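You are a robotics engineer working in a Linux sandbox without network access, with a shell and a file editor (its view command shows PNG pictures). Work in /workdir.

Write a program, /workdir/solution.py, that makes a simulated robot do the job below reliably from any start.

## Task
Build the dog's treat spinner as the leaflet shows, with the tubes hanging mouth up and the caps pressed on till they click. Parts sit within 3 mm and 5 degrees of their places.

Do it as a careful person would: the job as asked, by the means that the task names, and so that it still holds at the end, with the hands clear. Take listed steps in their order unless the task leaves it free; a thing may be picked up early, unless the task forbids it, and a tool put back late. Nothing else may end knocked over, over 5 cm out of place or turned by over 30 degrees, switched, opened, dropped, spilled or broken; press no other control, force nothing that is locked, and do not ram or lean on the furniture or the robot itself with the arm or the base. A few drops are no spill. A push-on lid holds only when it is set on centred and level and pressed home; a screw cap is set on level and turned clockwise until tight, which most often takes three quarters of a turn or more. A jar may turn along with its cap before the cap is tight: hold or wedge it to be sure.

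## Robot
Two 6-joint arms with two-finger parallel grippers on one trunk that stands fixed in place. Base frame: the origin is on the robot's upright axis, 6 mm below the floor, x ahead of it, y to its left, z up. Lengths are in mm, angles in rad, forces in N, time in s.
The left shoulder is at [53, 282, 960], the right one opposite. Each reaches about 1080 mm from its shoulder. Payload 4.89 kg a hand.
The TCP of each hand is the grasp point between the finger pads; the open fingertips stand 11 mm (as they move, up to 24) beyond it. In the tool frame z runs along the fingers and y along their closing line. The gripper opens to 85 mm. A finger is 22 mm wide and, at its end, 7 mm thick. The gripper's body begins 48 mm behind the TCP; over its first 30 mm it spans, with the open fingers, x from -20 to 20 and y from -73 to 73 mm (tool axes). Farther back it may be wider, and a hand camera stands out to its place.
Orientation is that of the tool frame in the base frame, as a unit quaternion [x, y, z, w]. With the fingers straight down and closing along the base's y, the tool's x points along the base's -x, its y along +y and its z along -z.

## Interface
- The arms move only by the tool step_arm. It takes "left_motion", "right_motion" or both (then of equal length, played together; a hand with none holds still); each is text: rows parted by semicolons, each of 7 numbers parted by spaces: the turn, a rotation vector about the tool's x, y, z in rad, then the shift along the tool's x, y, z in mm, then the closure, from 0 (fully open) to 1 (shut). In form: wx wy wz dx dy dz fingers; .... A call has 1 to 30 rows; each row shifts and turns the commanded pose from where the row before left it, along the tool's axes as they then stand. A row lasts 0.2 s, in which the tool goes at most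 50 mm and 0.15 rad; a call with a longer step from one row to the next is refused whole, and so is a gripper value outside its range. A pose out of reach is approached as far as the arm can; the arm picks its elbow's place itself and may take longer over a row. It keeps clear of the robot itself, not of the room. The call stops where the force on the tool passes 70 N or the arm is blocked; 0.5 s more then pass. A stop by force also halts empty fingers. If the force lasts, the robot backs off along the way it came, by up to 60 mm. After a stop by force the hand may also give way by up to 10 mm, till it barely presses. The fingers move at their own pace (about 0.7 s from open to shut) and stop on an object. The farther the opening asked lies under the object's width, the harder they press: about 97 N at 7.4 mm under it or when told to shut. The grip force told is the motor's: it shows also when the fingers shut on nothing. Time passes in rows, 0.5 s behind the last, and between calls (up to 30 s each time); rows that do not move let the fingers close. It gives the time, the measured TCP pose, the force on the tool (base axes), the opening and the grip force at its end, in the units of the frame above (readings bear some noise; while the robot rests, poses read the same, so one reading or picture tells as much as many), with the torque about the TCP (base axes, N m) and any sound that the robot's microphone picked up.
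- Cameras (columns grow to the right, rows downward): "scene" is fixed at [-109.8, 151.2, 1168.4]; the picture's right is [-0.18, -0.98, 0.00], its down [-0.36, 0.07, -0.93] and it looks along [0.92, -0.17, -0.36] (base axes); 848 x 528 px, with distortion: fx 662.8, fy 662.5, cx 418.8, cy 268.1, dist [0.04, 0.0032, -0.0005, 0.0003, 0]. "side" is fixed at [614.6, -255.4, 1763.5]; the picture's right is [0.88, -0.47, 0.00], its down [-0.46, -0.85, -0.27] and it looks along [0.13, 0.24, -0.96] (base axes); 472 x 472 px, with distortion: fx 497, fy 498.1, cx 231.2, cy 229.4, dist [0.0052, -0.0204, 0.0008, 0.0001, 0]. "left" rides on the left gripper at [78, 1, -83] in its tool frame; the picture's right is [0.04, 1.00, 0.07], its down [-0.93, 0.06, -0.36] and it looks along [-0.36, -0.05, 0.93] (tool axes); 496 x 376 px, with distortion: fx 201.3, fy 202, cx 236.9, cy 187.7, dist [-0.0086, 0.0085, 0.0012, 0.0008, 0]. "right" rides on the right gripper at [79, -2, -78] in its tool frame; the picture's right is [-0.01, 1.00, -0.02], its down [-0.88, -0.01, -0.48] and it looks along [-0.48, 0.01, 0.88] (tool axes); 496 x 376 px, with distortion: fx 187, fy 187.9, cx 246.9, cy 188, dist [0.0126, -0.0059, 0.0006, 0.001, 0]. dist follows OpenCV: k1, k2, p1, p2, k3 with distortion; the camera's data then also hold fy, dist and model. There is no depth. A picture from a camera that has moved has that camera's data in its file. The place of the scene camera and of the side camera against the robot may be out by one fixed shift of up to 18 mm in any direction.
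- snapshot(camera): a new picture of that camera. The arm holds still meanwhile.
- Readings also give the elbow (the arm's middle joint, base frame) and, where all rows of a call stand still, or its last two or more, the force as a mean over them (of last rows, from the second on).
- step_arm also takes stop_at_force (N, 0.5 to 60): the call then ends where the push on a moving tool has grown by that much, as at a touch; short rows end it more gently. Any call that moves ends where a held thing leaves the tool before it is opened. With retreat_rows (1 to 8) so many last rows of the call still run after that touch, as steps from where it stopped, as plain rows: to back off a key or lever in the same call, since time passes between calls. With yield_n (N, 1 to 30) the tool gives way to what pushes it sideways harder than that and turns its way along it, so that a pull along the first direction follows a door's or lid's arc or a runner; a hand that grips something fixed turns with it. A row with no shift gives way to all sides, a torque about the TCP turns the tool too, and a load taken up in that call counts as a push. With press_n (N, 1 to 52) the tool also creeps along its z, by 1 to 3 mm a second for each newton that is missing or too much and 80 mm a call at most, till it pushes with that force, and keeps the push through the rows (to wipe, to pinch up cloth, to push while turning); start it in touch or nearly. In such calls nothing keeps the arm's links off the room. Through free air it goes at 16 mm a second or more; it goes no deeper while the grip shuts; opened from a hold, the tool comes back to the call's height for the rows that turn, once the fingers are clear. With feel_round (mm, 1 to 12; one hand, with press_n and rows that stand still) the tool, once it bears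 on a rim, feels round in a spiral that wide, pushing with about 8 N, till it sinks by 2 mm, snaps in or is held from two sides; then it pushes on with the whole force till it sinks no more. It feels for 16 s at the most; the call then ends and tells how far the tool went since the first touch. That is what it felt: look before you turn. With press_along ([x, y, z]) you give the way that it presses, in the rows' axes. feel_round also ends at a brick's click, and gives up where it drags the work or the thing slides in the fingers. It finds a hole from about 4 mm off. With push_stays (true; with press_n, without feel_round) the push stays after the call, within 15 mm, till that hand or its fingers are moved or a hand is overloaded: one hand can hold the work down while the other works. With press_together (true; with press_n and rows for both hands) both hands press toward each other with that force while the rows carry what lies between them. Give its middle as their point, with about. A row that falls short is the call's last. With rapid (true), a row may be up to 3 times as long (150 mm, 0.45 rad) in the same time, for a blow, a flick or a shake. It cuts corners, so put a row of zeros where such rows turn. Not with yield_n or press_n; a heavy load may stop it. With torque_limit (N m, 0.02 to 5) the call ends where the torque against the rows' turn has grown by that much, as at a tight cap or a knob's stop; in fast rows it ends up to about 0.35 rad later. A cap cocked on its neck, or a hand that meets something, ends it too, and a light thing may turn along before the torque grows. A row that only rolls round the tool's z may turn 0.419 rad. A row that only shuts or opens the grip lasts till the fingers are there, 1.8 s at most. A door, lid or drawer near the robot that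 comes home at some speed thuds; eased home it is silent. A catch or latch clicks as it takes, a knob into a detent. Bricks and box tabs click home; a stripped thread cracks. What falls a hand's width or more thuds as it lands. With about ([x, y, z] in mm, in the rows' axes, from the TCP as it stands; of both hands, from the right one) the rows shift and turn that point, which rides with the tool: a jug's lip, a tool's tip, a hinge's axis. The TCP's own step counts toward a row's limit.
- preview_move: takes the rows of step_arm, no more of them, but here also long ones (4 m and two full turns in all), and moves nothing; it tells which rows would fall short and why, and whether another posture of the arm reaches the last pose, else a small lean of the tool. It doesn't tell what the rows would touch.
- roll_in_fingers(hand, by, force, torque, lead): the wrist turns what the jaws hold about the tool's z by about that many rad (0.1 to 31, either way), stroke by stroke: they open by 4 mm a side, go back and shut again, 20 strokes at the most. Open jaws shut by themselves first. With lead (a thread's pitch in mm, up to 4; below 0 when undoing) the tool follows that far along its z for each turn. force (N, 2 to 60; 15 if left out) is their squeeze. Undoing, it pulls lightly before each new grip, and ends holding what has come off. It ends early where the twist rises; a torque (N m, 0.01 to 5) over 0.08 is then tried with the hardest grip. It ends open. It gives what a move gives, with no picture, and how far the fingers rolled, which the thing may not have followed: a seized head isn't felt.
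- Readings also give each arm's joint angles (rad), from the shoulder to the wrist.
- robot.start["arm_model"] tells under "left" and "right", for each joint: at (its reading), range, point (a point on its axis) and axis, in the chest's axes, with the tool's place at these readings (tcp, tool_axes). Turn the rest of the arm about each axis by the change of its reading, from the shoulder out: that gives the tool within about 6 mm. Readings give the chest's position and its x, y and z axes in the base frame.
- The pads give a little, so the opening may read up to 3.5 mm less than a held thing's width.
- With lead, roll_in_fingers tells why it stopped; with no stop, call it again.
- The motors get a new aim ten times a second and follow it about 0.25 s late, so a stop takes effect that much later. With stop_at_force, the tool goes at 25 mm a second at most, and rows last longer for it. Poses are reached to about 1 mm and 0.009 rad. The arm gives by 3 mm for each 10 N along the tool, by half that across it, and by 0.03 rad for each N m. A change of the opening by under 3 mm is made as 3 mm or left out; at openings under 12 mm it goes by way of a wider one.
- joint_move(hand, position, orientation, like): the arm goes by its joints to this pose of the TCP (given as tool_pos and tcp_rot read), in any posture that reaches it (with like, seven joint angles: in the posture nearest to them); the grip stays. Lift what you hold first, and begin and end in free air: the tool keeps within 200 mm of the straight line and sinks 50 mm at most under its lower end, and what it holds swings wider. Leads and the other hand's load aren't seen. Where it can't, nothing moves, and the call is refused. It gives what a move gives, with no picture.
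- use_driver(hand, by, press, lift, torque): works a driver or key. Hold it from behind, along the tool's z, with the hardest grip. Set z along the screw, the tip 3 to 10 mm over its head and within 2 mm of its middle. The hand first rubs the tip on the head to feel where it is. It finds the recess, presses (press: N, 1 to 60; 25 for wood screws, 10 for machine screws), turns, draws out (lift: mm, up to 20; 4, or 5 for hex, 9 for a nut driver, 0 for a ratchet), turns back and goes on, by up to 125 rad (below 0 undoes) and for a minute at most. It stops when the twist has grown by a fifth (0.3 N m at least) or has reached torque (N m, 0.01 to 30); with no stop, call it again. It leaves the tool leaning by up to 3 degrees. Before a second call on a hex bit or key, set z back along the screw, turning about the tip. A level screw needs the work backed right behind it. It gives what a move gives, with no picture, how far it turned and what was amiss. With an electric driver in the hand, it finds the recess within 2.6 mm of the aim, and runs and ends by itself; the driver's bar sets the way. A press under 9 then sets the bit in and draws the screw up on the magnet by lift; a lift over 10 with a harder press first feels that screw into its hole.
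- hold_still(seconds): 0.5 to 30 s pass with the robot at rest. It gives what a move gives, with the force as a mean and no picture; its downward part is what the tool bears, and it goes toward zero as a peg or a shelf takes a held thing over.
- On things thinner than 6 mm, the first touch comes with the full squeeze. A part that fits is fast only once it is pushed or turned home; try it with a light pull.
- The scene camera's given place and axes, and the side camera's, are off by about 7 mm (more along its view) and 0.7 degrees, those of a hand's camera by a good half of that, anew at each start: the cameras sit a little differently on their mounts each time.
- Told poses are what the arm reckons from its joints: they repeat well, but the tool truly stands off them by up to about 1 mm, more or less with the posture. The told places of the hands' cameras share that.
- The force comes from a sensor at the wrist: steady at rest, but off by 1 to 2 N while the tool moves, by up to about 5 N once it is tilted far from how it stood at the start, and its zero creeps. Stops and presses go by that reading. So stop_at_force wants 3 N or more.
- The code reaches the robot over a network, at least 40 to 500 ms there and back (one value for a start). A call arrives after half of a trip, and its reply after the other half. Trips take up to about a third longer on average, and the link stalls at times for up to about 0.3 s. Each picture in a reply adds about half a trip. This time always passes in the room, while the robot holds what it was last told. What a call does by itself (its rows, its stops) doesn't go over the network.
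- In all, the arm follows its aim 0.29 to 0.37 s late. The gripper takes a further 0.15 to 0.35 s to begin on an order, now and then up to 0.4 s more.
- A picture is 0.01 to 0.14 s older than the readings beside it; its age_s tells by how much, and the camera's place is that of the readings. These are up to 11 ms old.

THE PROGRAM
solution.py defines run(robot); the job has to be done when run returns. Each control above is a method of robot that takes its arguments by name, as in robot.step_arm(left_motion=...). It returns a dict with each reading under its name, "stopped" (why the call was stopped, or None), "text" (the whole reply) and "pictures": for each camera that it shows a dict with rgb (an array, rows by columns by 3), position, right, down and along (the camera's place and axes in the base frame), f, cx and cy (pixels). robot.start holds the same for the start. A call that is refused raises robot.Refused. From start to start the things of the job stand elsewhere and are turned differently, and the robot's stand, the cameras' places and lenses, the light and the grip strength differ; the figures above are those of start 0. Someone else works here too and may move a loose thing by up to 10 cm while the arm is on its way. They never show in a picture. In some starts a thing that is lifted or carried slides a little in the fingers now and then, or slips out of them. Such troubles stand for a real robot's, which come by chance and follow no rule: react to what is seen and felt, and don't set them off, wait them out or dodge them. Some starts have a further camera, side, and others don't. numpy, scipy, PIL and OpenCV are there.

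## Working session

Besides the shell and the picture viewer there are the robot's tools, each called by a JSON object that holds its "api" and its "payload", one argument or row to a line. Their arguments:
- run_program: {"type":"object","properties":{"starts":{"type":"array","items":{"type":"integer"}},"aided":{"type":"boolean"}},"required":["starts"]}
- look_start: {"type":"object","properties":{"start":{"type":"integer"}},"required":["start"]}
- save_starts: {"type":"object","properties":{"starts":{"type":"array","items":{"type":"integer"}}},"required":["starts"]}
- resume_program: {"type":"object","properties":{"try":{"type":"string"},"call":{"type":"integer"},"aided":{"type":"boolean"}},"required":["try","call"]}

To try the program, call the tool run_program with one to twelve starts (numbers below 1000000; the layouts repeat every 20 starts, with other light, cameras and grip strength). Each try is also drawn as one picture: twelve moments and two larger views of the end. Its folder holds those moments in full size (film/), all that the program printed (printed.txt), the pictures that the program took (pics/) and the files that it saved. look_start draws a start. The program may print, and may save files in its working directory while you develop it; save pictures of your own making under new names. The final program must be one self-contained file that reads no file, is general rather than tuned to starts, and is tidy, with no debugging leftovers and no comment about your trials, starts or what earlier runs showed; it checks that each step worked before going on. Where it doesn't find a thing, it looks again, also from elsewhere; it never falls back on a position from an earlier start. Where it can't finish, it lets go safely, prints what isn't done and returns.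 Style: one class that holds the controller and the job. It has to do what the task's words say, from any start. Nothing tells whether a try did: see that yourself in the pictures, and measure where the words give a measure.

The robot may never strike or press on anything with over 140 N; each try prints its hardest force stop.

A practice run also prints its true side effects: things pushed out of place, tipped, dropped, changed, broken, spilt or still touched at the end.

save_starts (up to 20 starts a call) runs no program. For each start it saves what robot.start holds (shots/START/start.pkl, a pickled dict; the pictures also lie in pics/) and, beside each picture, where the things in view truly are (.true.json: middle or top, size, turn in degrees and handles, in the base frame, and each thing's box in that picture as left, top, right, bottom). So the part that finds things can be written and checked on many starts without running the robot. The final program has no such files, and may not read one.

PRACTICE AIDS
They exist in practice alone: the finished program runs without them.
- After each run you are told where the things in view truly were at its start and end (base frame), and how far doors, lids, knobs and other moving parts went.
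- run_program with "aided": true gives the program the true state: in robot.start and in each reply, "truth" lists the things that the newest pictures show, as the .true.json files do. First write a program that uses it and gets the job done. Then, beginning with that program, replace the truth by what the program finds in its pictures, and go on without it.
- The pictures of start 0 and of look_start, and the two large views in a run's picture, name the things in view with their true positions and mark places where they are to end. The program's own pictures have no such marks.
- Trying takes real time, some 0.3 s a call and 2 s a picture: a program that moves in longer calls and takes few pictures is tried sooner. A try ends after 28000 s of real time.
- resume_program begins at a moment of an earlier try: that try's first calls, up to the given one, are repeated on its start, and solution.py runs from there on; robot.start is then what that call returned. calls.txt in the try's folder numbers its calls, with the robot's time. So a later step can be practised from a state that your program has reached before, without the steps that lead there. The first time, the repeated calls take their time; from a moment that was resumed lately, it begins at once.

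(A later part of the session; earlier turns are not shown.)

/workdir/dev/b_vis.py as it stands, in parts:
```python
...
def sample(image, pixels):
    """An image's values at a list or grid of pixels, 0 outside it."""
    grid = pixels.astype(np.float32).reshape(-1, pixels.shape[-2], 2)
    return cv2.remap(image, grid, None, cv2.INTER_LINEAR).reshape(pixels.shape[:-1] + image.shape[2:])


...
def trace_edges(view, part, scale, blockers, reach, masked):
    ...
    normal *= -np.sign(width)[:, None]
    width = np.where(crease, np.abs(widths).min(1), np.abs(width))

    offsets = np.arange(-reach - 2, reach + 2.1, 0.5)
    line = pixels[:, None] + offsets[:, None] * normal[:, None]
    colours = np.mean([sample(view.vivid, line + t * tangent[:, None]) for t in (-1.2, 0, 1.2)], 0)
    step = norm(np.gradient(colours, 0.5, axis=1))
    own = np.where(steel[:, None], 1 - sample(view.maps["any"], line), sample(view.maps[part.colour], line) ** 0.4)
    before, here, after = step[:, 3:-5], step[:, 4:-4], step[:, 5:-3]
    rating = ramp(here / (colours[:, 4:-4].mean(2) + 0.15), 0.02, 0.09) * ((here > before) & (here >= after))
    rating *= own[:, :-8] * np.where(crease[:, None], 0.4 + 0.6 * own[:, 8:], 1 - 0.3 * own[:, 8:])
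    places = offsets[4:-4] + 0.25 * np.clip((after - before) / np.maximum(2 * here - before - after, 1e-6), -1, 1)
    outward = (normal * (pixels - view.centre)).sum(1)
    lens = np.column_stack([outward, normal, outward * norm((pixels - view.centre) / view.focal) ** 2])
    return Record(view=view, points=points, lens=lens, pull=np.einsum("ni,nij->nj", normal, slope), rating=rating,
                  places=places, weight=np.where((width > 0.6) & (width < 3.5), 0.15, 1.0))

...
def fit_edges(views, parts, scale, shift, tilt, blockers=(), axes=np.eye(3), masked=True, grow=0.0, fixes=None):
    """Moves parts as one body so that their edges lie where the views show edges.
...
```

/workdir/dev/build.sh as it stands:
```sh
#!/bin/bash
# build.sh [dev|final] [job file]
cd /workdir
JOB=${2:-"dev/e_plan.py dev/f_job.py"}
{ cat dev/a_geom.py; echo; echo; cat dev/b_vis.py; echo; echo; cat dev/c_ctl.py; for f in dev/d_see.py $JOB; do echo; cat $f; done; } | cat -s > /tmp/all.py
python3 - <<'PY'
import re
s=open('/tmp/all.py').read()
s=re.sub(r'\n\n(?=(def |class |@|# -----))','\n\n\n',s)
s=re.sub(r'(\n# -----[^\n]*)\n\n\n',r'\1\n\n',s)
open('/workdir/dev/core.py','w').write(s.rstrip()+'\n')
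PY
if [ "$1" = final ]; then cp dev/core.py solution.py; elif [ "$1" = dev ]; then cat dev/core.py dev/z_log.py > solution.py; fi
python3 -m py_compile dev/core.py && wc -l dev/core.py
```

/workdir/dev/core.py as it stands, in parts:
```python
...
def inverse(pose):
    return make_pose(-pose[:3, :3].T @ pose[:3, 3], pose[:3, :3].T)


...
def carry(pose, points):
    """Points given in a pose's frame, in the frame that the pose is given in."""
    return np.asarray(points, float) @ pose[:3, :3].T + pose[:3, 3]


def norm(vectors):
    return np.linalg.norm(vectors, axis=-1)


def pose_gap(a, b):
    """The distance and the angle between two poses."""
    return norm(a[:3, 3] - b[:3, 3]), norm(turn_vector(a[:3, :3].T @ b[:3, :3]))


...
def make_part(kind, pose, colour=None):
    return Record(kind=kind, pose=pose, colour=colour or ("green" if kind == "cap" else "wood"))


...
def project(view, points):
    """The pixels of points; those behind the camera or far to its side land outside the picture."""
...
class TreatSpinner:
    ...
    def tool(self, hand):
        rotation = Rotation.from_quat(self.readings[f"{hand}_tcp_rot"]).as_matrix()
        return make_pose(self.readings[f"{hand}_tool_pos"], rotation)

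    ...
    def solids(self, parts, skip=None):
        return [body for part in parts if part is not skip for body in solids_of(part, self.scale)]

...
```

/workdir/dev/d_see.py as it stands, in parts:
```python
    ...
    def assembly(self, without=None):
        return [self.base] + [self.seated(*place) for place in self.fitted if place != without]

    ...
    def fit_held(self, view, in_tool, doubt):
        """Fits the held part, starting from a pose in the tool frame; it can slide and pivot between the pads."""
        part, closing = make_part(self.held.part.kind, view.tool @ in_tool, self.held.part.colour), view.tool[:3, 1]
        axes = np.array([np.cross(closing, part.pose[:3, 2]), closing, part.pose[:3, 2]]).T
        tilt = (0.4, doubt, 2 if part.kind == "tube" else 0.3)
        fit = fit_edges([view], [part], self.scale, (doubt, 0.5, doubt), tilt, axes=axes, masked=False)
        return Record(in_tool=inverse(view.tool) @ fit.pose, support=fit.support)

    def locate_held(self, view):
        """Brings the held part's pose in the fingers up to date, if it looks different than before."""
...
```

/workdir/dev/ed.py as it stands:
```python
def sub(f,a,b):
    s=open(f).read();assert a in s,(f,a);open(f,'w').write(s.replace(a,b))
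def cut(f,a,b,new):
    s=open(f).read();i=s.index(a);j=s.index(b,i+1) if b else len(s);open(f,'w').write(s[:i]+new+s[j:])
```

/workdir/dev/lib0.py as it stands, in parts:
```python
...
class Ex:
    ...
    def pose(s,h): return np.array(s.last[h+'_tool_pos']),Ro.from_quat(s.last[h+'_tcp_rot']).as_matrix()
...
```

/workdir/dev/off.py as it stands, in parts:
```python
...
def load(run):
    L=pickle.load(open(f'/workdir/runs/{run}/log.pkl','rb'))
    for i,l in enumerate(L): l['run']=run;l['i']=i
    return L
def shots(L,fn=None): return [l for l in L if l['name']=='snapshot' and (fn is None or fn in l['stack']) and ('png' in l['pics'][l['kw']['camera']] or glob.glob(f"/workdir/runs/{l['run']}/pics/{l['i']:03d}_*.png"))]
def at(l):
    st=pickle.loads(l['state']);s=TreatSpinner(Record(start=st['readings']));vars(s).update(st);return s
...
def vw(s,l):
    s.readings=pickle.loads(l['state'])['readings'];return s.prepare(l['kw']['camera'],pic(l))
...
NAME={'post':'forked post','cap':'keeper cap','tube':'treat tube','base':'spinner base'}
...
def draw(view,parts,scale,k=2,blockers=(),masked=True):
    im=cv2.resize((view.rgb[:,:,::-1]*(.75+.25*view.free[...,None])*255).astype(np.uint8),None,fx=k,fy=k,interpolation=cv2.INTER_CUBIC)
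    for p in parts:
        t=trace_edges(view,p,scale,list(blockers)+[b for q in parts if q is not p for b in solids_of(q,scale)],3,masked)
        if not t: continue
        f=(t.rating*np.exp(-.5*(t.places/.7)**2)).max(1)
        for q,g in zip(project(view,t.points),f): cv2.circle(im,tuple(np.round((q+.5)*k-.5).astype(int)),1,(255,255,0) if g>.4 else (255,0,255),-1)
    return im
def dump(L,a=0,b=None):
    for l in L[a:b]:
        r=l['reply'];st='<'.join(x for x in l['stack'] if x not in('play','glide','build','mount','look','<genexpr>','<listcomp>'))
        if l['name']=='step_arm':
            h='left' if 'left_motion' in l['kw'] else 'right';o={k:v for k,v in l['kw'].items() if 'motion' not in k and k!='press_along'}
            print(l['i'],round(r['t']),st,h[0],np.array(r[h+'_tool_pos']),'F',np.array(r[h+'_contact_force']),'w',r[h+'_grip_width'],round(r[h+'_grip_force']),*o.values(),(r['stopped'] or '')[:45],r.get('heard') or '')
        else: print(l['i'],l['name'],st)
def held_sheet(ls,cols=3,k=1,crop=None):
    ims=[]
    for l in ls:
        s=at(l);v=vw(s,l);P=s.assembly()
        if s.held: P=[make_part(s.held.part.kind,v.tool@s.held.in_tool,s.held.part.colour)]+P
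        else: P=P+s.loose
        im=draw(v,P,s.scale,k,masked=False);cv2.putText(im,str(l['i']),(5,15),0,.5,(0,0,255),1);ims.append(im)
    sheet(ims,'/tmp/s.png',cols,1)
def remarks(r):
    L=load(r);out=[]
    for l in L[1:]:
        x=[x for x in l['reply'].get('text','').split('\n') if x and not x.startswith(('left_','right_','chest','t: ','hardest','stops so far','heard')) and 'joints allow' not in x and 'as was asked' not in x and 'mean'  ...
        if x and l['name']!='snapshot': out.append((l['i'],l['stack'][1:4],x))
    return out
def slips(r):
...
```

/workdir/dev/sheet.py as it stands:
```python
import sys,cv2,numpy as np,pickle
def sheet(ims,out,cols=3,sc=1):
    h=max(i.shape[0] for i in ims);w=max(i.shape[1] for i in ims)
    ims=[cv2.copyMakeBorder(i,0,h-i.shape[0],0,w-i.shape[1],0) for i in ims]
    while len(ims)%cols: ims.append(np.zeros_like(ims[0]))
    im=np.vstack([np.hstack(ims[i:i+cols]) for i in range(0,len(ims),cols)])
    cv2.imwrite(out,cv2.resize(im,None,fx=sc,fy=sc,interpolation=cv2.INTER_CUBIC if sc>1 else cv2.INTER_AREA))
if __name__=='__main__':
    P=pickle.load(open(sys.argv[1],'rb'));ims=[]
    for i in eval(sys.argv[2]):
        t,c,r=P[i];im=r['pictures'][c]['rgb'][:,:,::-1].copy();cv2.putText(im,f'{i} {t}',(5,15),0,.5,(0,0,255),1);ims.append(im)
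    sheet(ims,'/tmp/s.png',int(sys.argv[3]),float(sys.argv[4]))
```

```bash
cd /workdir; sed 's/ \+/ /g' runs/018_start23/notes.txt | awk '$1>=484 && $1<=620' | cut -c1-130 | head -60; cd dev; python3 -c "
from off import *
L=load('018_start23');dump(L,494,516)
for s in (2,4,5,8,9,11,13,15,16,17,19,23):
    r=f'018_start{s}'
    for x in remarks(r): print(r,str(x)[:200])
    slips(r)
"
```

```text
485 locate [0.3 0.3] 0.2 0.87 63 flip -3.5 cap False
488 locate [-0. -0.1] 0.2 0.72 63 flip -3.6 cap True
491 held [[-0.0, -0.9, 7.6], [-5.8, -0.9, 12.9]] [ 0.1 24.9 -0.2] 0.65 0.84
495 held [[-0.4, -0.2, 0.4], [-0.4, -0.2, 0.5]] [-0.1 0.2 0.1] 0.55 0.65
495 base [-1.9 -0.2] 0.1 0.5 96
497 insert ('cap', 2) False [ 0.5 0.5 14.7] [-0.3 2.2 0.3] False
499 insert ('cap', 2) True [0.2 0.2 7.5] [-0.3 2.8 0.2] False
502 held [[-0.4, -0.1, 0.4], [-0.4, -0.1, 0.4]] [ 0.1 -0.1 -0.2] 0.84 0.65
506 held [[-0.4, -0.1, 0.4], [-0.4, -0.1, 0.4]] [ 0.1 -0.1 -0.1] 0.5 0.65
506 base [-0.5 0.1] 0.1 0.5 92
508 insert ('cap', 2) False [-0.4 -0.4 7.5] [0.5 1.8 0.2] False
510 insert ('cap', 2) True [-1.9 0. -1.3] [0.4 2.8 1.9] False
513 seated ('cap', 2) [ 1.1 -0.4 3.2] 2.4 0.46 48
513 SETBACK a cap does not seem to sit right 1079.6
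527 BASE [2.6 0.4] 0.2 0.5 1289
536 BASE [-0.8 -0.5] 0.0 0.54 2434
536 seated ('post', 3) [ 2. 0.2 -0.3] 2.2 0.69 182
536 seated ('post', 2) [-0.2 -0. -0. ] 1.6 0.75 59
536 seated ('post', 1) [-0.3 0.2 -0. ] 0.5 0.75 52
536 seated ('post', 0) [ 0.4 -0. 0. ] 0.9 0.8 55
536 seated ('tube', 0) [ 0.3 -1.2 1.4] 0.4 0.73 408
536 seated ('tube', 1) [-0.4 -0.6 1.1] 1.2 0.76 382
536 seated ('tube', 2) [ 4.2 -0.8 1.1] 1.2 0.79 295
536 seated ('cap', 0) [ 0.1 -0.4 0.5] 0.5 0.74 254
536 seated ('cap', 1) [-0.5 -0.3 0.4] 1.6 0.8 260
536 seated ('cap', 2) [ 3.2 -0.7 -0.8] 1.5 0.32 221
536 SETBACK a tube lies where no hand gets at it 1120.5
549 BASE [0.1 0.6] 0.0 0.56 1017
558 BASE [ 0.1 -0.5] 0.0 0.57 2158
558 seated ('post', 3) [ 2.2 0.1 -0.4] 2.3 0.47 258
558 seated ('post', 2) [-0.3 -0.3 -5.7] 1.9 0.39 174
558 seated ('post', 1) [-0.3 0.3 -0. ] 0.1 0.77 56
558 seated ('post', 0) [ 0.2 0.2 -0. ] 0.6 0.81 55
558 seated ('tube', 0) [ 0.4 -1.3 1.4] 0.3 0.72 408
558 seated ('tube', 1) [-0.3 -0.7 1.1] 1.0 0.72 393
558 seated ('cap', 0) [ 0.3 -0.7 0.6] 1.0 0.73 253
558 seated ('cap', 1) [-0.3 -0.5 0.5] 1.4 0.78 260
558 spot [923. -1. 857.] 0.25
558 spot [ 879. -510. 745.] 0.1
558 spot [ 891. -450. 766.] 0.08
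558 spot [ 930. -486. 745.] 0.08
565 fallen [911. -3. 823.] [-0.01 0.01 1. ] 0.72 483
565 spot [904. 605. 766.] 0.43
565 spot [1003. 197. 850.] 0.21
565 spot [1128. 564. 745.] 0.21
565 spot [949. 59. 836.] 0.2
572 fallen [921. 650. 751.] [-0.22 -0.98 -0.01] 0.19 316
578 fallen [1041. 208. 826.] [ 0.59 0.02 -0.81] 0.41 276
584 fallen [1146. 563. 748.] [0. 0.91 0.41] 0.23 326
590 fallen [945. 74. 807.] [ 0.1 -0.39 0.92] 0.71 25
590 spot [929. 34. 857.] 0.5
590 spot [ 859. -339. 745.] 0.12
590 spot [884. 51. 885.] 0.07
590 spot [963. 8. 822.] 0.06
596 fallen [916. 35. 859.] [-0.56 -0.01 0.83] 0.89 305
596 SETBACK no wood post is to be seen 1246.1
609 BASE [-0.3 0.4] 0.0 0.58 1584
618 BASE [ 0.3 -0.6] 0.0 0.61 2078
618 seated ('post', 3) [ 2.1 0.1 -0.3] 2.3 0.5 258
618 seated ('post', 1) [-0.3 0.5 -0. ] 0.2 0.78 60
494 1053 lower<line_up<insert<work r [912.6  12.6 888.1] F [0.1 2.8 0.6] w 42.0 89 5.0  
495 snapshot line_up<insert<work
496 1054 insert<work r [912.7  14.  888. ] F [0.  1.3 4.7] w 42.0 89  
497 1056 lower<insert<work r [913.1  14.  888. ] F [-0.3  2.2  0.3] w 42.0 88 5.0 stopped in row 5 (right hand): the force on t 
498 1059 insert<work r [912.7  14.3 880.8] F [0.2 2.6 0. ] w 42.0 88 10 4 stopped in row 6 (right hand): it sank and be 
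499 1060 lower<insert<work r [912.8  14.4 880.8] F [-0.3  2.8  0.2] w 42.0 88 5.0 stopped in row 4 (right hand): the force on t 
500 1062 rise<insert<work r [912.2  14.2 924.9] F [-0.2  2.1 -0.2] w 42.0 89  
501 1063 travel<line_up<insert<work r [913.5  14.6 922.7] F [-0.1  2.6 -0.3] w 42.0 89  
502 snapshot line_up<insert<work
503 1064 travel<line_up<insert<work r [913.5  14.7 923. ] F [-0.2  2.3 -0.6] w 42.0 88  
504 1066 lower<line_up<insert<work r [912.5  14.6 908.4] F [-0.4  2.5 -0.3] w 42.0 89 5.0  
505 1067 lower<line_up<insert<work r [912.4  14.6 887.9] F [-0.1  2.6 -0.8] w 42.0 88 5.0  
506 snapshot line_up<insert<work
507 1069 insert<work r [912.5  14.6 885.3] F [-0.2  2.3 -0.4] w 42.0 89  
508 1071 lower<insert<work r [912.3  15.5 880.8] F [0.5 1.8 0.2] w 42.0 89 5.0 stopped in row 8 (right hand): the force on t 
509 1076 insert<work r [912.9  17.  872.1] F [0.1 2.8 0.9] w 42.0 89 10 4 stopped in row 6 (right hand): it sank and be 
510 1076 lower<insert<work r [912.9  17.  872. ] F [0.4 2.8 1.9] w 42.0 89 5.0  
511 1078 move_fingers<let_go<work r [913.1  16.9 870.9] F [-0.5  2.4 -0.7] w 54.0 0  
512 1080 rise<let_go<work r [913.2  16.6 927.7] F [-0.1  2.9 -0.7] w 54.0 0  
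513 snapshot work
514 1084 travel<travel_to_best<park<look_over_table<scan<work r [ 398.7 -468.  1077.9] F [ 0.8  0.7 -0.5] w 54.0 0  
515 1087 travel<travel_to_best<face<look_over_table<scan<work l [876.3 495.5 986.2] F [ 0.  -1.   0.7] w 0.0 64  
018_start11 116 ['rise', 'pick', 'mount'] post t since grip 2.4 grip F 21.7 h 170 uv [ -94. -183.] from [  0.  -0. 144.] stopped in row 8 (left hand): the held thing left the tool; 
018_start13 218 ['rise', 'pick', 'mount'] cap t since grip 2.9 grip F 59.9 h 171 uv [ -36. -357.] from [  0.   1. 145.] stopped in row 8 (left hand): the held thing left the tool; 
018_start13 271 ['rise', 'pick', 'mount'] cap t since grip 2.5 grip F 60.1 h 133 uv [ 387. -420.] from [  0.  -0. 108.] stopped in row 7 (left hand): the held thing left the tool; 
018_start19 129 ['rise', 'pick', 'mount'] post t since grip 1.9 grip F 52.6 h 112 uv [-223. -306.] from [-0.  0. 82.] stopped in row 6 (left hand): the held thing left the tool; 
018_start23 (75, ['rise', 'free_hands', 'work'], ['left hand out of reach, approached as far as the arm can: row 3 (row 3: joint 3 at its end (1 is at the shoulder); short by 12.0 mm and 0.0 rad)'])
018_start23 107 ['travel', 'line_up', 'insert'] post t since grip 4.8 grip F 89.0 h 249 uv [-118. -377.] from [-67. -10. 221.] stopped in row 5 (left hand): the held thing left the tool; 
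018_start23 175 ['rise', 'pick', 'mount'] post t since grip 2.4 grip F 88.6 h 137 uv [ -78. -193.] from [  0.   0. 110.] stopped in row 8 (left hand): the held thing left the tool; 
018_start23 316 ['rise', 'pick', 'mount'] tube t since grip 3.5 grip F 88.4 h 217 uv [ 478. -413.] from [ -0.   1. 146.] stopped in row 11 (left hand): the held thing left the tool;
```

```bash
cd /workdir/dev; python3 -c "
from off import *
core.note=lambda *a:None
L=load('018_start23');S=[l for l in shots(L) if 484<=l['i']<=513]
held_sheet(S[1:],3,1)
for l in S:
    print(l['i'],[(t['centre'],t['yaw'],t.get('tilt')) for t in l['truth'] or [] if t['name']=='keeper cap' and t['centre'][1]<80])
"
```

```text
485 []
488 []
491 [([906.0, 40.0, 893.0], 83.0, 0)]
495 [([914.0, 29.0, 876.0], 83.0, 25)]
502 [([915.0, 32.0, 911.0], 83.0, 25)]
506 [([914.0, 32.0, 876.0], 83.0, 25)]
513 [([916.0, 35.0, 859.0], 83.0, 34)]
```

View /tmp/s.png

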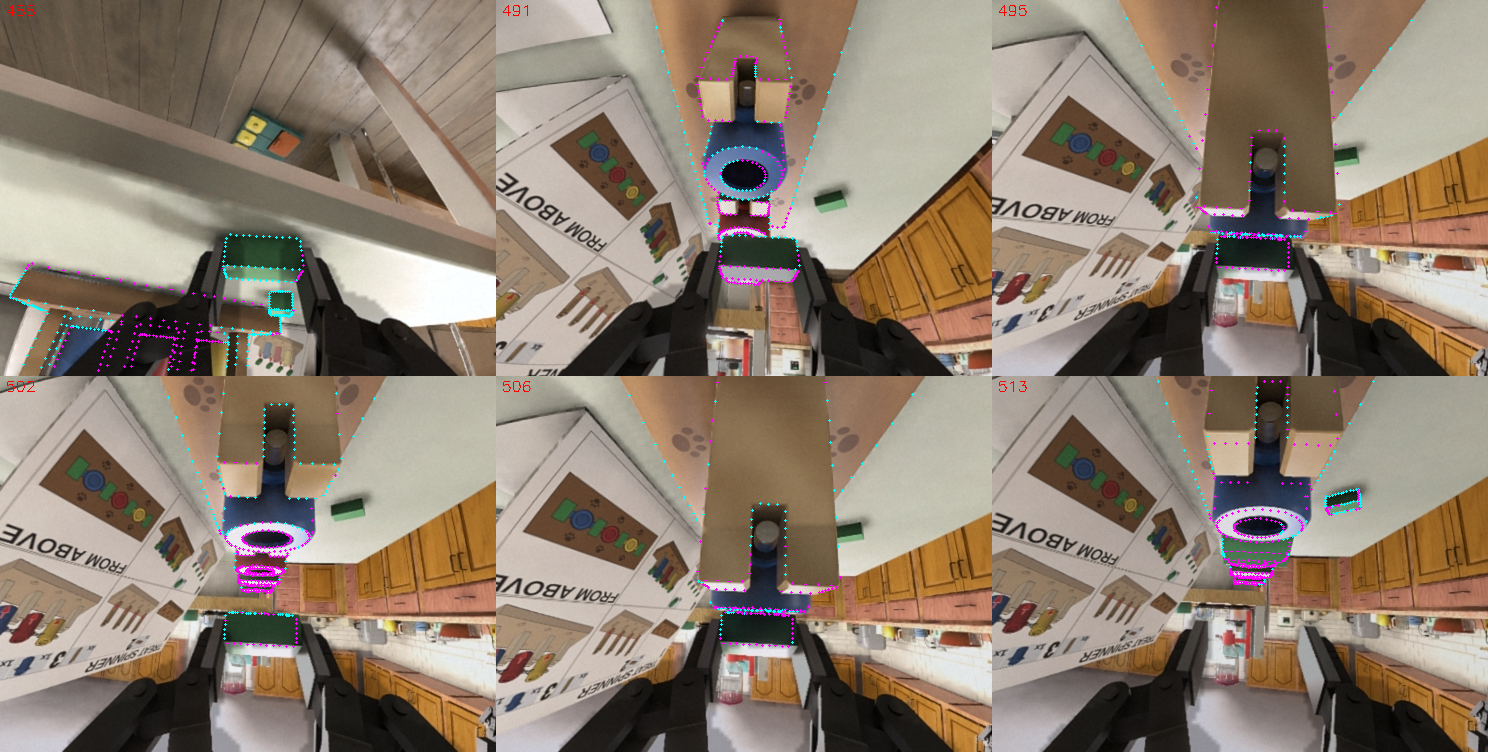

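```bash
cd /workdir/dev; ls ../runs | tr '\n' ' '; cat > t14.py <<'E'
# true in-hand slides vs estimates
from off import *
core.note=lambda *a:None
import os
def true_of(s,l,pose):
    c=[t for t in l['truth'] or [] if t['name']==NAME[s.held.part.kind]]
    if not c: return None
    t=min(c,key=lambda t:norm(pose[:3,3]-t['centre']))
    return t if norm(pose[:3,3]-t['centre'])<30 else None
if __name__=='__main__':
  for r in sorted(os.listdir('../runs')):
    if r[:3] not in sys.argv[1].split(',') or not os.path.exists(f'../runs/{r}/log.pkl'): continue
    L=load(r);n=0
    for l in shots(L,'line_up')+shots(L,'lay_down'):
        if 'circle' in l['stack']: continue
        s=at(l);s2=at(L[l['i']+1])
        if not s.held: continue
        T=s.tool(s.held.hand);t=true_of(s,l,T@s.held.in_tool);n+=1
        ch=pose_gap(s.held.in_tool,s2.held.in_tool)
        if t is None:
            if ch[0]>0: print(r,l['i'],s.held.part.kind,'changed',np.round(ch,2),'no truth')
            continue
        e0=carry(inverse(T),t['centre'])-s.held.in_tool[:3,3];e1=carry(inverse(T),t['centre'])-s2.held.in_tool[:3,3]
        tl=[np.degrees(np.arccos(min(1,abs((T@x.held.in_tool)[2,2])))) for x in (s,s2)]
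        tt=min(t['tilt'],180-t['tilt'])
        if ch[0]>0 or norm(e0)>2.8 or abs(tt-tl[0])>2.5: print(r,l['i'],s.held.part.kind,'err before',e0.round(1),'after',e1.round(1),'tilt',tt,np.round(tl))
E
python3 t14.py 011,012,018
```

```text
003_start18 004_start18 005_start18 006_start0 006_start3 007_start1 007_start10 007_start12 007_start14 007_start3 007_start7 008_start6 009_start6 010_start6 011_start0 011_start1 011_start18 011_start3 012_start14 012_start18 012_start22 012_start3 012_start6 012_start7 013_start22 014_start3 015_start3 016_start3 017_start14 018_start11 018_start13 018_start15 018_start16 018_start17 018_start19 018_start2 018_start23 018_start4 018_start5 018_start8 018_start9 011_start0 110 post err before [-0.4 -0.4 -0.8] after [ 0.  -0.3 -1.5] tilt 0 [1. 2.]
011_start0 145 post err before [-0.1  0.2 -0.5] after [ 0.3  0.2 -1.2] tilt 0 [1. 2.]
011_start1 54 post err before [ 0.4 -0.1 -0.7] after [ 1.3  0.1 -2.2] tilt 0 [1. 3.]
011_start18 99 post err before [-1.5 -0.1  1.9] after [ 0.4  0.2 -0. ] tilt 4 [0. 3.]
011_start3 86 post err before [-1.1  0.2  1.6] after [-0.2  0.  -0.6] tilt 3 [1. 2.]
011_start3 180 post err before [-0.7 -0.2  0.3] after [-0.1 -0.4 -0.6] tilt 0 [0. 0.]
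011_start3 211 post err before [-0.4 -0.9 -0.9] after [ 0.1 -0.8 -1.4] tilt 0 [0. 0.]
012_start14 111 post err before [-0.  -0.7  1.5] after [-0.7 -0.9 -1.4] tilt 2 [0. 0.]
012_start18 65 post err before [9.1 0.3 4.8] after [-0.2  0.1 -1.1] tilt 2 [0. 1.]
012_start18 207 tube err before [ 0.2 -0.1 -1. ] after [-0.9 -0.  -3.4] tilt 0 [0. 2.]
012_start18 211 tube err before [-1.6  0.9 -3.4] after [-0.7  0.8 -0.7] tilt 3 [0. 0.]
012_start22 54 post err before [-0.8  0.3  1.4] after [ 0.8  0.4 -0.6] tilt 4 [1. 4.]
012_start22 148 post err before [ 1.4 -0.5  0.6] after [-0.2 -0.4 -1.5] tilt 1 [1. 3.]
012_start22 171 tube err before [1.1 0.3 0. ] after [ 0.3  0.3 -1.9] tilt 0 [0. 0.]
012_start22 175 tube err before [-0.2  0.4 -1.7] after [ 0.3  0.2 -1. ] tilt 3 [0. 0.]
012_start22 241 tube err before [0.5 0.2 0.2] after [-1.8  0.4 -2.5] tilt 0 [0. 4.]
012_start6 54 post err before [ 2.  -0.4  3. ] after [ 1.6 -0.2  0.3] tilt 1 [1. 1.]
012_start6 109 post err before [ 0.3 -0.4 -1.1] after [ 0.7 -0.4 -2.1] tilt 0 [1. 2.]
012_start6 144 post err before [ 0.7 -0.5  1.5] after [ 1.8 -0.4 -0.6] tilt 2 [1. 1.]
012_start6 94 post err before [ 1.  -0.5  1.6] after [ 0.7 -0.6 -0.1] tilt 88 [90. 88.]
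012_start7 107 post err before [ 1.1 -1.3 -1.3] after [ 1.7 -1.2 -2.3] tilt 0 [1. 2.]
012_start7 111 post err before [ 2.6 -1.3 -2.3] after [-2.2 -1.3  2.6] tilt 0 [2. 8.]
012_start7 114 post err before [-2.8 -0.8  2.2] after [-0.9 -1.2  0.1] tilt 9 [2. 4.]
012_start7 118 post err before [-0.5 -1.2  0.2] after [ 4.6 -0.8 -4.3] tilt 6 [ 3. 11.]
012_start7 121 post err before [ 3.5 -1.2 -3.7] after [ 1.2 -1.1 -1.9] tilt 4 [4. 6.]
012_start7 125 post err before [ 1.7 -1.3 -1.5] after [-2.7 -1.6  2.9] tilt 1 [5. 9.]
012_start7 128 post err before [-2.3 -1.5  2.5] after [-2.3 -1.5  2.5] tilt 8 [6. 6.]
012_start7 132 post err before [-2.4 -1.6  2.1] after [ 8.3 -1.6 -7.9] tilt 8 [ 6. 18.]
012_start7 135 post err before [ 8.  -1.5 -7.3] after [ 5.2 -1.4 -4.4] tilt 8 [7. 8.]
012_start7 139 post err before [ 5.1 -1.  -4.5] after [ 3.  -0.7 -3. ] tilt 6 [8. 9.]
012_start7 209 post err before [-0.5  0.6  0.3] after [-1.3  0.6  1.1] tilt 0 [0. 0.]
012_start7 240 post err before [-0.2  1.   0.5] after [ 0.5  0.9 -0.3] tilt 0 [1. 2.]
012_start7 263 tube err before [ 1.9 -1.8 -1.3] after [ 1.9 -1.8 -1.3] tilt 1 [0. 0.]
012_start7 267 tube err before [ 2.2 -2.  -0.7] after [ 2.2 -2.  -0.7] tilt 1 [0. 0.]
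012_start7 309 tube err before [ 2.5 -1.7 -0.7] after [ 2.5 -1.7 -0.7] tilt 0 [0. 0.]
012_start7 54 post err before [0.2 0.3 2.7] after [-0.   0.6 -0. ] tilt 86 [90. 86.]
012_start7 225 post err before [0.1 1.1 1.7] after [-0.2  1.3  0.2] tilt 88 [90. 87.]
018_start13 58 post err before [2.5 0.2 2.1] after [-0.6  0.4 -0.8] tilt 1 [0. 0.]
018_start13 98 post err before [-0.6  0.6 -0.2] after [-1.9  0.5  0.3] tilt 0 [0. 0.]
018_start13 118 post err before [-0.5  0.6  0.4] after [-1.8  0.5  1.1] tilt 0 [0. 1.]
018_start15 54 post err before [1.7 0.2 1.2] after [ 0.6 -0.  -0.5] tilt 1 [1. 1.]
018_start15 100 post err before [ 1.1  0.3 -0. ] after [ 0.2  0.4 -3. ] tilt 0 [1. 3.]
018_start15 157 tube err before [ 0.9 -0.1 -1.2] after [-0.5  0.1 -4.1] tilt 0 [0. 2.]
018_start15 160 tube err before [ 0.7  0.3 -3.4] after [ 0.7  0.3 -3.4] tilt 4 [0. 0.]
018_start15 164 tube err before [-0.3  0.3 -3.7] after [-0.3  0.3 -3.7] tilt 4 [0. 0.]
018_start16 169 tube err before [ 0.6 -0.3 -1. ] after [ 0.  -0.3 -3.6] tilt 0 [0. 2.]
018_start16 173 tube err before [ 0.   0.2 -3.3] after [ 0.   0.2 -3.3] tilt 2 [0. 0.]
018_start16 193 tube err before [ 0.3 -0.6 -0.7] after [-1.2 -0.7 -2.8] tilt 0 [0. 0.]
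018_start19 89 post err before [-0.8  0.7  0.8] after [ 0.   0.7 -1.2] tilt 2 [0. 1.]
018_start19 180 post err before [ 0.3  0.5 -0.4] after [ 0.7  0.6 -1.5] tilt 0 [0. 0.]
018_start23 54 post err before [-1.1  0.1  3.3] after [ 0.2  0.1 -0.2] tilt 4 [1. 2.]
018_start23 160 post err before [-0.1  0.8 -0.5] after [ 0.5  0.8 -1.2] tilt 0 [0. 1.]
018_start23 226 post err before [-0.5  0.2  2.3] after [1.1 0.1 0.6] tilt 2 [0. 0.]
018_start23 430 cap err before [2.1 0.2 1.7] after [ 2.3  0.2 -1.2] tilt 3 [0. 2.]
018_start23 491 cap err before [ 1.   0.5 -0.7] after [  4.    1.4 -11. ] tilt 0 [ 1. 25.]
018_start23 495 cap err before [  3.9   1.6 -11.3] after [  3.9   1.6 -11.3] tilt 25 [2. 2.]
018_start23 502 cap err before [  3.1   1.5 -10.7] after [  3.1   1.5 -10.7] tilt 25 [2. 2.]
018_start23 506 cap err before [  3.1   1.5 -10.6] after [  3.1   1.5 -10.6] tilt 25 [2. 2.]
018_start23 246 post err before [ 5.8 -0.6 25. ] after [ 3.  -0.4 -0.9] tilt 57 [90. 57.]
018_start23 372 tube err before [ 1.6 -1.2 -0.5] after [ 1.8 -1.2  1.1] tilt 1 [1. 3.]
018_start4 54 post err before [-0.9  0.3  1.8] after [ 0.1  0.3 -1.1] tilt 4 [1. 5.]
018_start4 74 post err before [-1.5  1.   3.3] after [ 0.4  1.1 -0.9] tilt 7 [0. 8.]
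018_start4 146 post err before [-1.4  0.9  2.1] after [ 1.3  0.9 -2.1] tilt 4 [0. 1.]
018_start4 150 post err before [ 1.3  0.3 -2.3] after [ 1.3  0.3 -2.3] tilt 3 [0. 0.]
018_start4 189 tube err before [1.9 0.3 0. ] after [-1.6  0.3 -3.6] tilt 2 [1. 4.]
018_start4 193 tube err before [-1.3  0.1 -3.2] after [-1.3  0.1 -3.2] tilt 5 [2. 2.]
018_start4 131 post err before [1.7 0.3 2.4] after [ 1.   0.5 -0.2] tilt 85 [90. 85.]
018_start5 148 post err before [-0.4 -0.  -0.6] after [ 0.1 -0.1 -1.2] tilt 0 [1. 1.]
018_start5 236 tube err before [ 0.6  0.1 -0.9] after [-1.   0.1 -4. ] tilt 0 [0. 0.]
018_start5 240 tube err before [-0.9  0.5 -4.3] after [-2.8  0.1 -3.4] tilt 2 [0. 0.]
018_start5 559 cap err before [ 0.5 -0.2 -0.8] after [  2.9  -1.5 -12. ] tilt 0 [ 1. 26.]
018_start5 563 cap err before [  3.   -1.5 -12.1] after [  3.   -1.5 -12.1] tilt 26 [2. 2.]
```

```bash
cd /workdir/dev; cat > t15.py <<'E'
from off import *
core.note=lambda *a:None
ims=[]
for r,i in eval(sys.argv[1]):
    L=load(r);g=[l for l in shots(L,'pick') if l['i']<i][-1]
    for l,n in ((g,g['i']+1),(L[i],i+1)):
        s=at(l);v=vw(s,l);h=at(L[n]).held
        im=draw(v,[make_part(h.part.kind,v.tool@h.seen.in_tool,h.part.colour)],s.scale,2,masked=False)
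        c=project(v,(v.tool@at(L[g['i']+1]).held.in_tool)[None,:3,3])[0]*2;x=int(np.clip(c[0]-180,0,992-360));y=int(np.clip(c[1]-190,0,752-440))
        im=im[y:y+440,x:x+360].copy();cv2.putText(im,f"{r[9:]}:{l['i']}",(5,15),0,.5,(0,0,255),1);ims.append(im)
sheet(ims,'/tmp/s.png',4,1)
E
python3 t15.py "[('018_start15',157),('018_start5',236),('018_start16',169),('012_start7',111)]"
```

```text
(no output)
```

View /tmp/s.png

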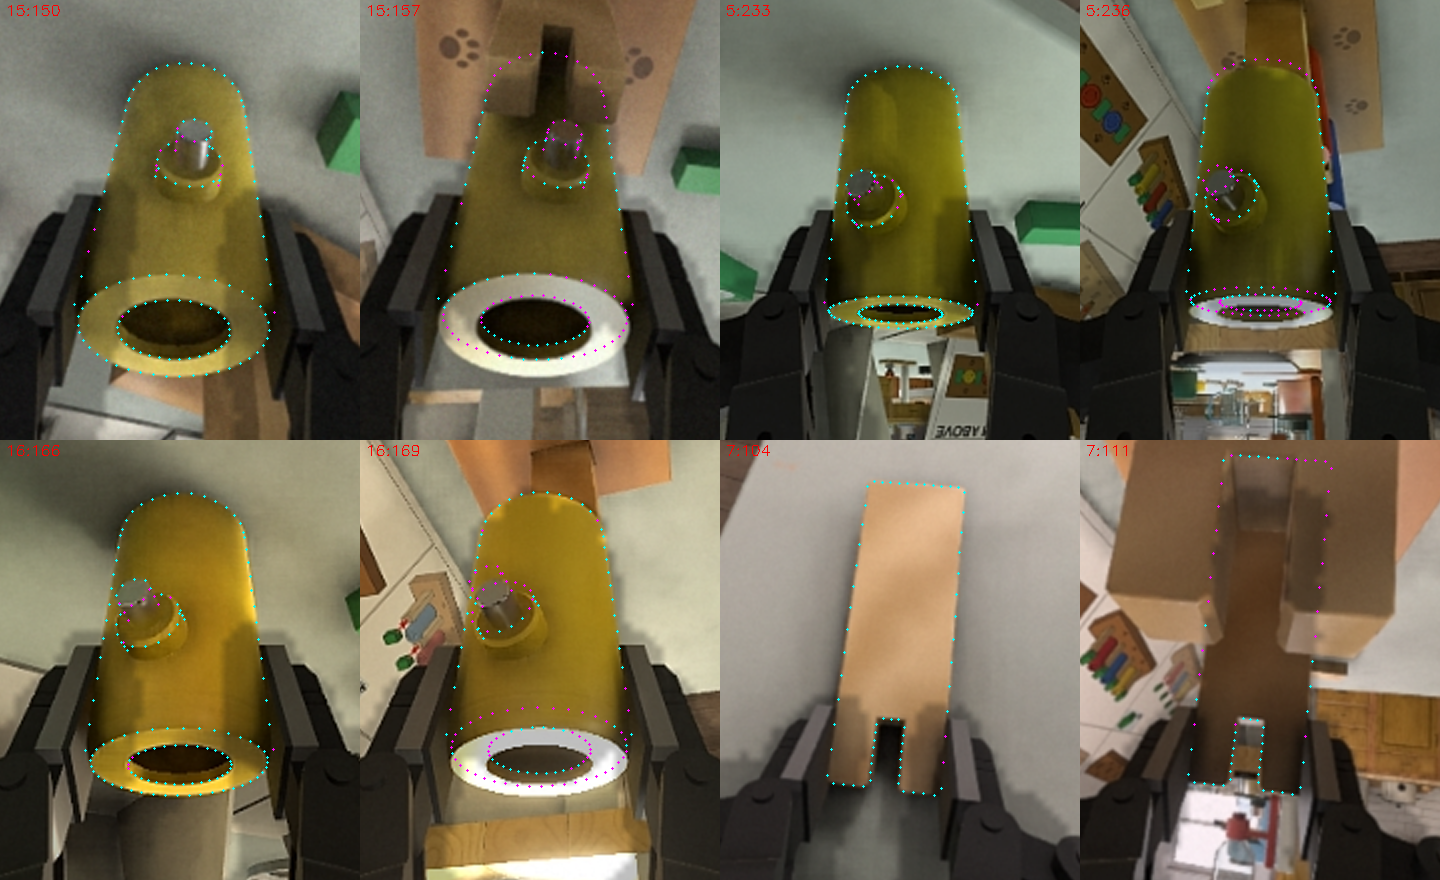

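```bash
cd /workdir/dev; cat > t16.py <<'E'
# benchmark of locate_held: replays from each pick
from t14 import *
import copy
CACHE='/tmp/held.pkl'
def gather(runs):
    out=[]
    for r in sorted(os.listdir('../runs')):
        if r[:3] not in runs or not os.path.exists(f'../runs/{r}/log.pkl'): continue
        L=load(r);cur=None
        for l in shots(L):
            if 'circle' in l['stack'] or l['i']+1>=len(L): continue
            s=at(l);s2=at(L[l['i']+1])
            if 'pick' in l['stack'] and s2.held and not s.held: cur=dict(g=l,held=s2.held,ls=[]);out.append(cur)
            elif s.held and cur: cur['ls'].append(l)
    return out
if len(sys.argv)>1 and sys.argv[1]!='-': pickle.dump(gather(sys.argv[1].split(',')),open(CACHE,'wb'))
E={}
for c in pickle.load(open(CACHE,'rb')):
    s=at(c['g']);v=vw(s,c['g']);h=s.held=copy.deepcopy(c['held']);h.seen=s.fit_held(v,h.in_tool,1.5);first=h.in_tool
    for l in c['ls']:
        s=at(l);s.held=h;v=vw(s,l);b=h.in_tool;N=[];core.note=lambda *a:N.append(a);s.locate_held(v);t=true_of(s,l,v.tool@b)
        if not t: continue
        def er(x):
            e=carry(inverse(v.tool),t['centre'])-x[:3,3];return e,np.degrees(np.arccos(min(1,abs((v.tool@x)[2,2]))))-min(t['tilt'],180-t['tilt'])
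        e,a=er(h.in_tool);e0,a0=er(first);E.setdefault(h.part.kind,[]).append((norm(e[[0,2]]),abs(a),norm(e0[[0,2]]),abs(a0)))
        if norm(e[[0,2]])>2.7 or abs(a)>2.7: print(l['run'],l['i'],h.part.kind,'err',e.round(1),round(a,1),'unchanged',e0.round(1),round(a0,1),N[-1][3:])
for k,e in E.items(): e=np.array(e);print(k,len(e),'mean',e.mean(0),'p95',np.percentile(e,95,axis=0),'max',e.max(0))
E
export OMP_NUM_THREADS=1; time python3 t16.py 011,012,018 | tail -3
python3 - <<'E'
from ed import *
sub('b_vis.py','''    before, here, after =''','''    sight = (points - eye) / norm(points - eye)[:, None]
    inward = samples[:, 2:] / norm(samples[:, 2:])[..., None]
    glaring = ((inward[..., 2] < -0.7) & (np.abs((inward * sight[:, None]).sum(2) - 0.35) < 0.35)).any(1)
    own = np.maximum(own, (glaring & (not masked))[:, None] * sample(view.maps["pale"], line))
    before, here, after =''')
sub('d_see.py','''        fit = fit_edges([view], [part], self.scale, (doubt, 0.5, doubt), tilt, axes=axes, masked=False)
''','''        fit = fit_edges([view], [part], self.scale, (doubt, 0.5, doubt), tilt, self.solids(self.assembly()), axes, False)
''')
E
./build.sh dev; python3 t16.py
```

```text
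post 222 mean [1.   0.69 1.19 0.77] p95 [2.57 2.47 2.83 2.99] max [10.96 10.1  25.92 32.71]
tube 147 mean [1.22 0.56 0.99 0.36] p95 [3.3  2.13 2.01 1.15] max [4.54 4.06 2.68 2.03]
cap 178 mean [1.27 1.27 0.9  0.5 ] p95 [2.05 1.44 1.62 1.32] max [12.43 26.27  2.57  3.  ]
1679 dev/core.py
012_start7 111 post err [ 2.1 -1.2 -2.4] 1.6 unchanged [ 1.6 -1.3 -1.3] 1.1 (np.float64(0.7), np.float64(0.67))
012_start7 114 post err [ 1.6 -0.7 -2.9] -1.0 unchanged [ 1.1 -0.8 -1.9] -0.3 (np.float64(0.62), np.float64(0.67))
012_start7 118 post err [ 2.  -0.6 -2.5] -0.5 unchanged [ 1.5 -0.7 -1.5] 0.1 (np.float64(0.61), np.float64(0.67))
012_start7 132 post err [ 1.6 -1.5 -2.3] -0.4 unchanged [ 1.1 -1.6 -1.3] 0.3 (np.float64(0.62), np.float64(0.67))
012_start7 139 post err [ 1.7 -0.5 -2.1] 0.7 unchanged [ 1.1 -0.6 -1.1] -0.3 (np.float64(0.6), np.float64(0.67))
018_start15 100 post err [-0.2  0.3 -3.1] 2.8 unchanged [ 0.8  0.2 -0. ] 0.9 (np.float64(0.64), np.float64(0.77))
018_start23 246 post err [ 3.  -0.5 -0.7] 0.3 unchanged [ 5.8 -0.7 25.3] 32.7 (np.float64(0.68), np.float64(0.72))
018_start4 146 post err [ 1.4  0.5 -1.7] -4.0 unchanged [-1.3  0.4  2.4] -4.0 (np.float64(0.56), np.float64(0.79))
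018_start4 150 post err [ 1.4  0.3 -2.2] -3.0 unchanged [-1.3  0.3  2. ] -1.7 (np.float64(0.59), np.float64(0.56))
018_start5 543 cap err [-0.5  0.2 -3. ] -6.9 unchanged [-0.1  0.1 -0.3] -0.4 (np.float64(0.85), np.float64(0.73))
post 222 mean [0.91 0.52 1.19 0.77] p95 [2.5  1.88 2.83 2.99] max [ 3.32  4.   25.92 32.71]
tube 147 mean [0.98 0.36 0.99 0.36] p95 [2.09 1.15 2.01 1.15] max [2.68 1.55 2.68 2.03]
cap 178 mean [0.91 0.52 0.9  0.5 ] p95 [1.63 1.29 1.62 1.32] max [3.05 6.94 2.57 3.  ]
real	1m12.325s
user	1m9.663s
sys	0m1.262s
```

```bash
cd /workdir; sed 's/ \+/ /g' runs/018_start5/notes.txt | awk '$1>=246' | grep -vE "seated \('(post|tube)|locate" | cut -c1-110 | head -64;  sed 's/ \+/ /g' runs/018_start9/notes.txt | awk '$1>=140 && $1<=175' | cut -c1-110 
```

```text
257 held [[0.0, 0.1, -0.0], [0.2, 0.1, -0.0]] [-0.1 -0.5 0. ] 0.9 0.9
261 held [[0.0, 0.1, -0.1], [0.2, 0.1, -0.1]] [-0. -0.6 0. ] 0.89 0.9
261 base [0.7 0.3] 0.0 0.7 225
263 insert ('cap', 0) False [-0.2 -0. 1.4] [-0.3 0.2 1.5] False
266 seated ('cap', 0) [0. 0.1 0.2] 0.1 0.01 63
266 SETBACK a cap does not seem to sit right 550.5
279 BASE [-1. -0.2] 0.1 0.51 1238
288 BASE [ 0.3 -0.2] 0.1 0.59 2286
288 seated ('cap', 0) [0. 0. 0.] 0.0 0.0 269
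288 ('cap', 0) left 2.6 False False 586.9
299 held [[-0.2, -0.0, 0.2], [-0.3, -0.0, 0.4]] [ 0. 0.5 -0. ] 0.83 0.82
303 held [[-0.2, -0.0, 0.3], [-0.4, -0.0, 0.4]] [-0. 0.9 0. ] 0.87 0.82
303 base [0.6 0.1] 0.1 0.72 164
305 insert ('cap', 0) False [-0.7 0. 1.4] [-3.7 -1. 0.9] False
308 seated ('cap', 0) [0.5 0.1 1.3] 1.0 0.86 63
311 base [-0.7 0.1] 0.0 0.71 575
313 base [ 0.3 -0.3] 0.1 0.71 579
315 press 30 True True [-0.9 0.4 3.6] [ 0.5 -0.4 0.8]
317 ('cap', 1) left 0.6 False False 644.1
328 held [[0.1, 0.1, -0.0], [-0.1, 0.1, -0.0]] [ 0. 0.7 -0.1] 0.9 0.81
332 held [[0.2, 0.0, -0.3], [0.1, 0.0, -0.3]] [ 0.1 0.6 -0.2] 0.89 0.81
332 base [0. 0.4] 0.1 0.62 296
334 insert ('cap', 1) False [0.3 0.1 1.3] [-0.6 0.4 0.9] False
337 seated ('cap', 1) [0.4 0.3 1.3] 2.4 0.95 58
340 base [-0.1 -0.4] 0.1 0.58 380
342 base [-0.2 0.2] 0.0 0.59 381
344 press 30 True True [-1.8 0. 3.8] [ 1.2 -0.2 0.8]
346 ('cap', 2) left 1.2 False False 690.8
357 held [[-0.3, 0.0, 0.3], [-0.3, 0.0, 0.3]] [ 0. -0.2 0. ] 0.85 0.75
361 held [[-0.2, 0.0, 0.2], [-0.2, 0.0, 0.2]] [ 0.1 0.1 -0. ] 0.89 0.75
361 base [ 0.5 -0.1] 0.0 0.65 262
363 insert ('cap', 2) False [-0.4 0.5 1.5] [-1.6 -0.5 1. ] False
366 seated ('cap', 2) [-0. 0.5 1.4] 1.8 0.96 52
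369 base [-0.2 0. ] 0.0 0.61 361
371 base [-0.1 0. ] 0.0 0.65 378
373 press 30 True True [-2.7 -0.5 3.7] [ 0.6 -0.5 0.8]
375 ('cap', 3) right 4.1 False False 743.8
382 SETBACK something is in the way over a cap 762.4
399 BASE [-0.6 0.2] 0.0 0.68 1364
408 BASE [ 0.5 -0.2] 0.0 0.71 2357
408 seated ('cap', 0) [ 0. 0.1 -0. ] 1.5 0.86 269
408 seated ('cap', 1) [ 0.1 -0.1 0.1] 1.5 0.86 214
408 seated ('cap', 2) [ 0.2 -0. 0.2] 1.4 0.82 217
408 ('cap', 3) right 1.9 False False 807.6
421 held [[0.0, 0.0, 0.2], [0.0, -0.0, 0.2]] [-0.1 0.1 0.2] 0.77 0.76
425 held [[0.1, 0.1, 0.1], [0.1, 0.0, 0.1]] [-0.1 0.1 0.1] 0.84 0.76
425 base [-0. 0.2] 0.1 0.68 152
427 insert ('cap', 3) False [-0.1 -0. 7.9] [ 1.9 -0.1 2.1] False
429 insert ('cap', 3) True [-0.3 -0.7 8. ] [1.8 0. 2.1] False
432 held [[0.4, -0.0, -0.1], [0.4, -0.1, -0.1]] [-0.1 0.1 0.2] 0.7 0.76
436 held [[0.4, 0.1, -0.3], [0.4, -0.0, -0.2]] [-0.2 0.1 0.2] 0.85 0.76
436 base [0.2 0. ] 0.0 0.67 152
438 insert ('cap', 3) False [-0. 0.3 7.8] [ 2. -0.4 2.3] False
440 insert ('cap', 3) True [0.5 0.2 7.9] [2.1 0.5 2.1] False
441 SETBACK a cap did not go into its place 899.4
442 held [[0.5, 0.1, -0.3], [0.4, 0.0, -0.2]] [-0.2 0.2 0.2] 0.8 0.76
444 held [[0.9, 0.0, -1.2], [0.8, -0.0, -1.0]] [-0.1 0.5 0.1] 0.88 0.76
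462 BASE [-0.1 0. ] 0.1 0.69 1972
471 BASE [ 0.1 -0.2] 0.0 0.72 2353
471 seated ('cap', 0) [0.1 0.1 0.1] 1.4 0.84 270
471 seated ('cap', 1) [ 0. -0.1 0.3] 1.3 0.86 221
471 seated ('cap', 2) [0.1 0. 0.3] 0.9 0.83 225
471 ('cap', 3) left 2.0 False False 952.1
482 held [[0.5, 0.0, -0.4], [0.1, -0.0, -0.2]] [-0.2 1.6 0.1] 0.75 0.81
142 seated ('post', 0) [-0.4 0.7 -0.3] 0.8 0.59 62
142 ('tube', 0) right 0.0 False False 331.0
146 locate [-0.2 -0.4] 1.5 0.58 142 flip -31.0 tube False
148 locate [-0. 0.1] 4.2 0.6 142 flip -32.6 tube False
151 locate [-0.2 -0.3] 1.3 0.52 143 flip -31.7 tube True
154 held [[0.2, 0.1, -0.5], [0.6, 0.1, -0.6]] [-0. -0.2 -0.3] 0.54 0.54
158 held [[1.2, 0.4, -1.0], [1.0, 0.2, -1.0]] [0.3 0.2 2.1] 0.46 0.54
158 base [-2.6 -0.1] 0.3 0.56 83
160 insert ('tube', 0) False [-0.8 0.5 22.6] [0. 0.4 1.3] False
162 insert ('tube', 0) True [ 0.4 0.6 21.9] [0.5 0.6 1.4] False
165 held [[0.1, 0.1, -0.6], [0.6, 0.2, -0.6]] [ 0.4 -0.4 2.1] 0.53 0.54
169 held [[0.7, 0.3, -0.8], [0.8, 0.2, -0.8]] [-0.4 -0.1 -2. ] 0.46 0.54
169 base [-0.2 0.2] 0.0 0.59 85
171 insert ('tube', 0) False [-0.4 0.4 22.3] [0.2 0.4 0.6] False
173 insert ('tube', 0) True [-0. 1.5 21.8] [0.3 0.8 1. ] False
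174 SETBACK a tube did not go into its place 426.8
175 held [[-0.1, 0.0, -0.4], [0.6, 0.1, -0.5]] [-0.4 -0.6 -2.7] 0.52 0.54
```

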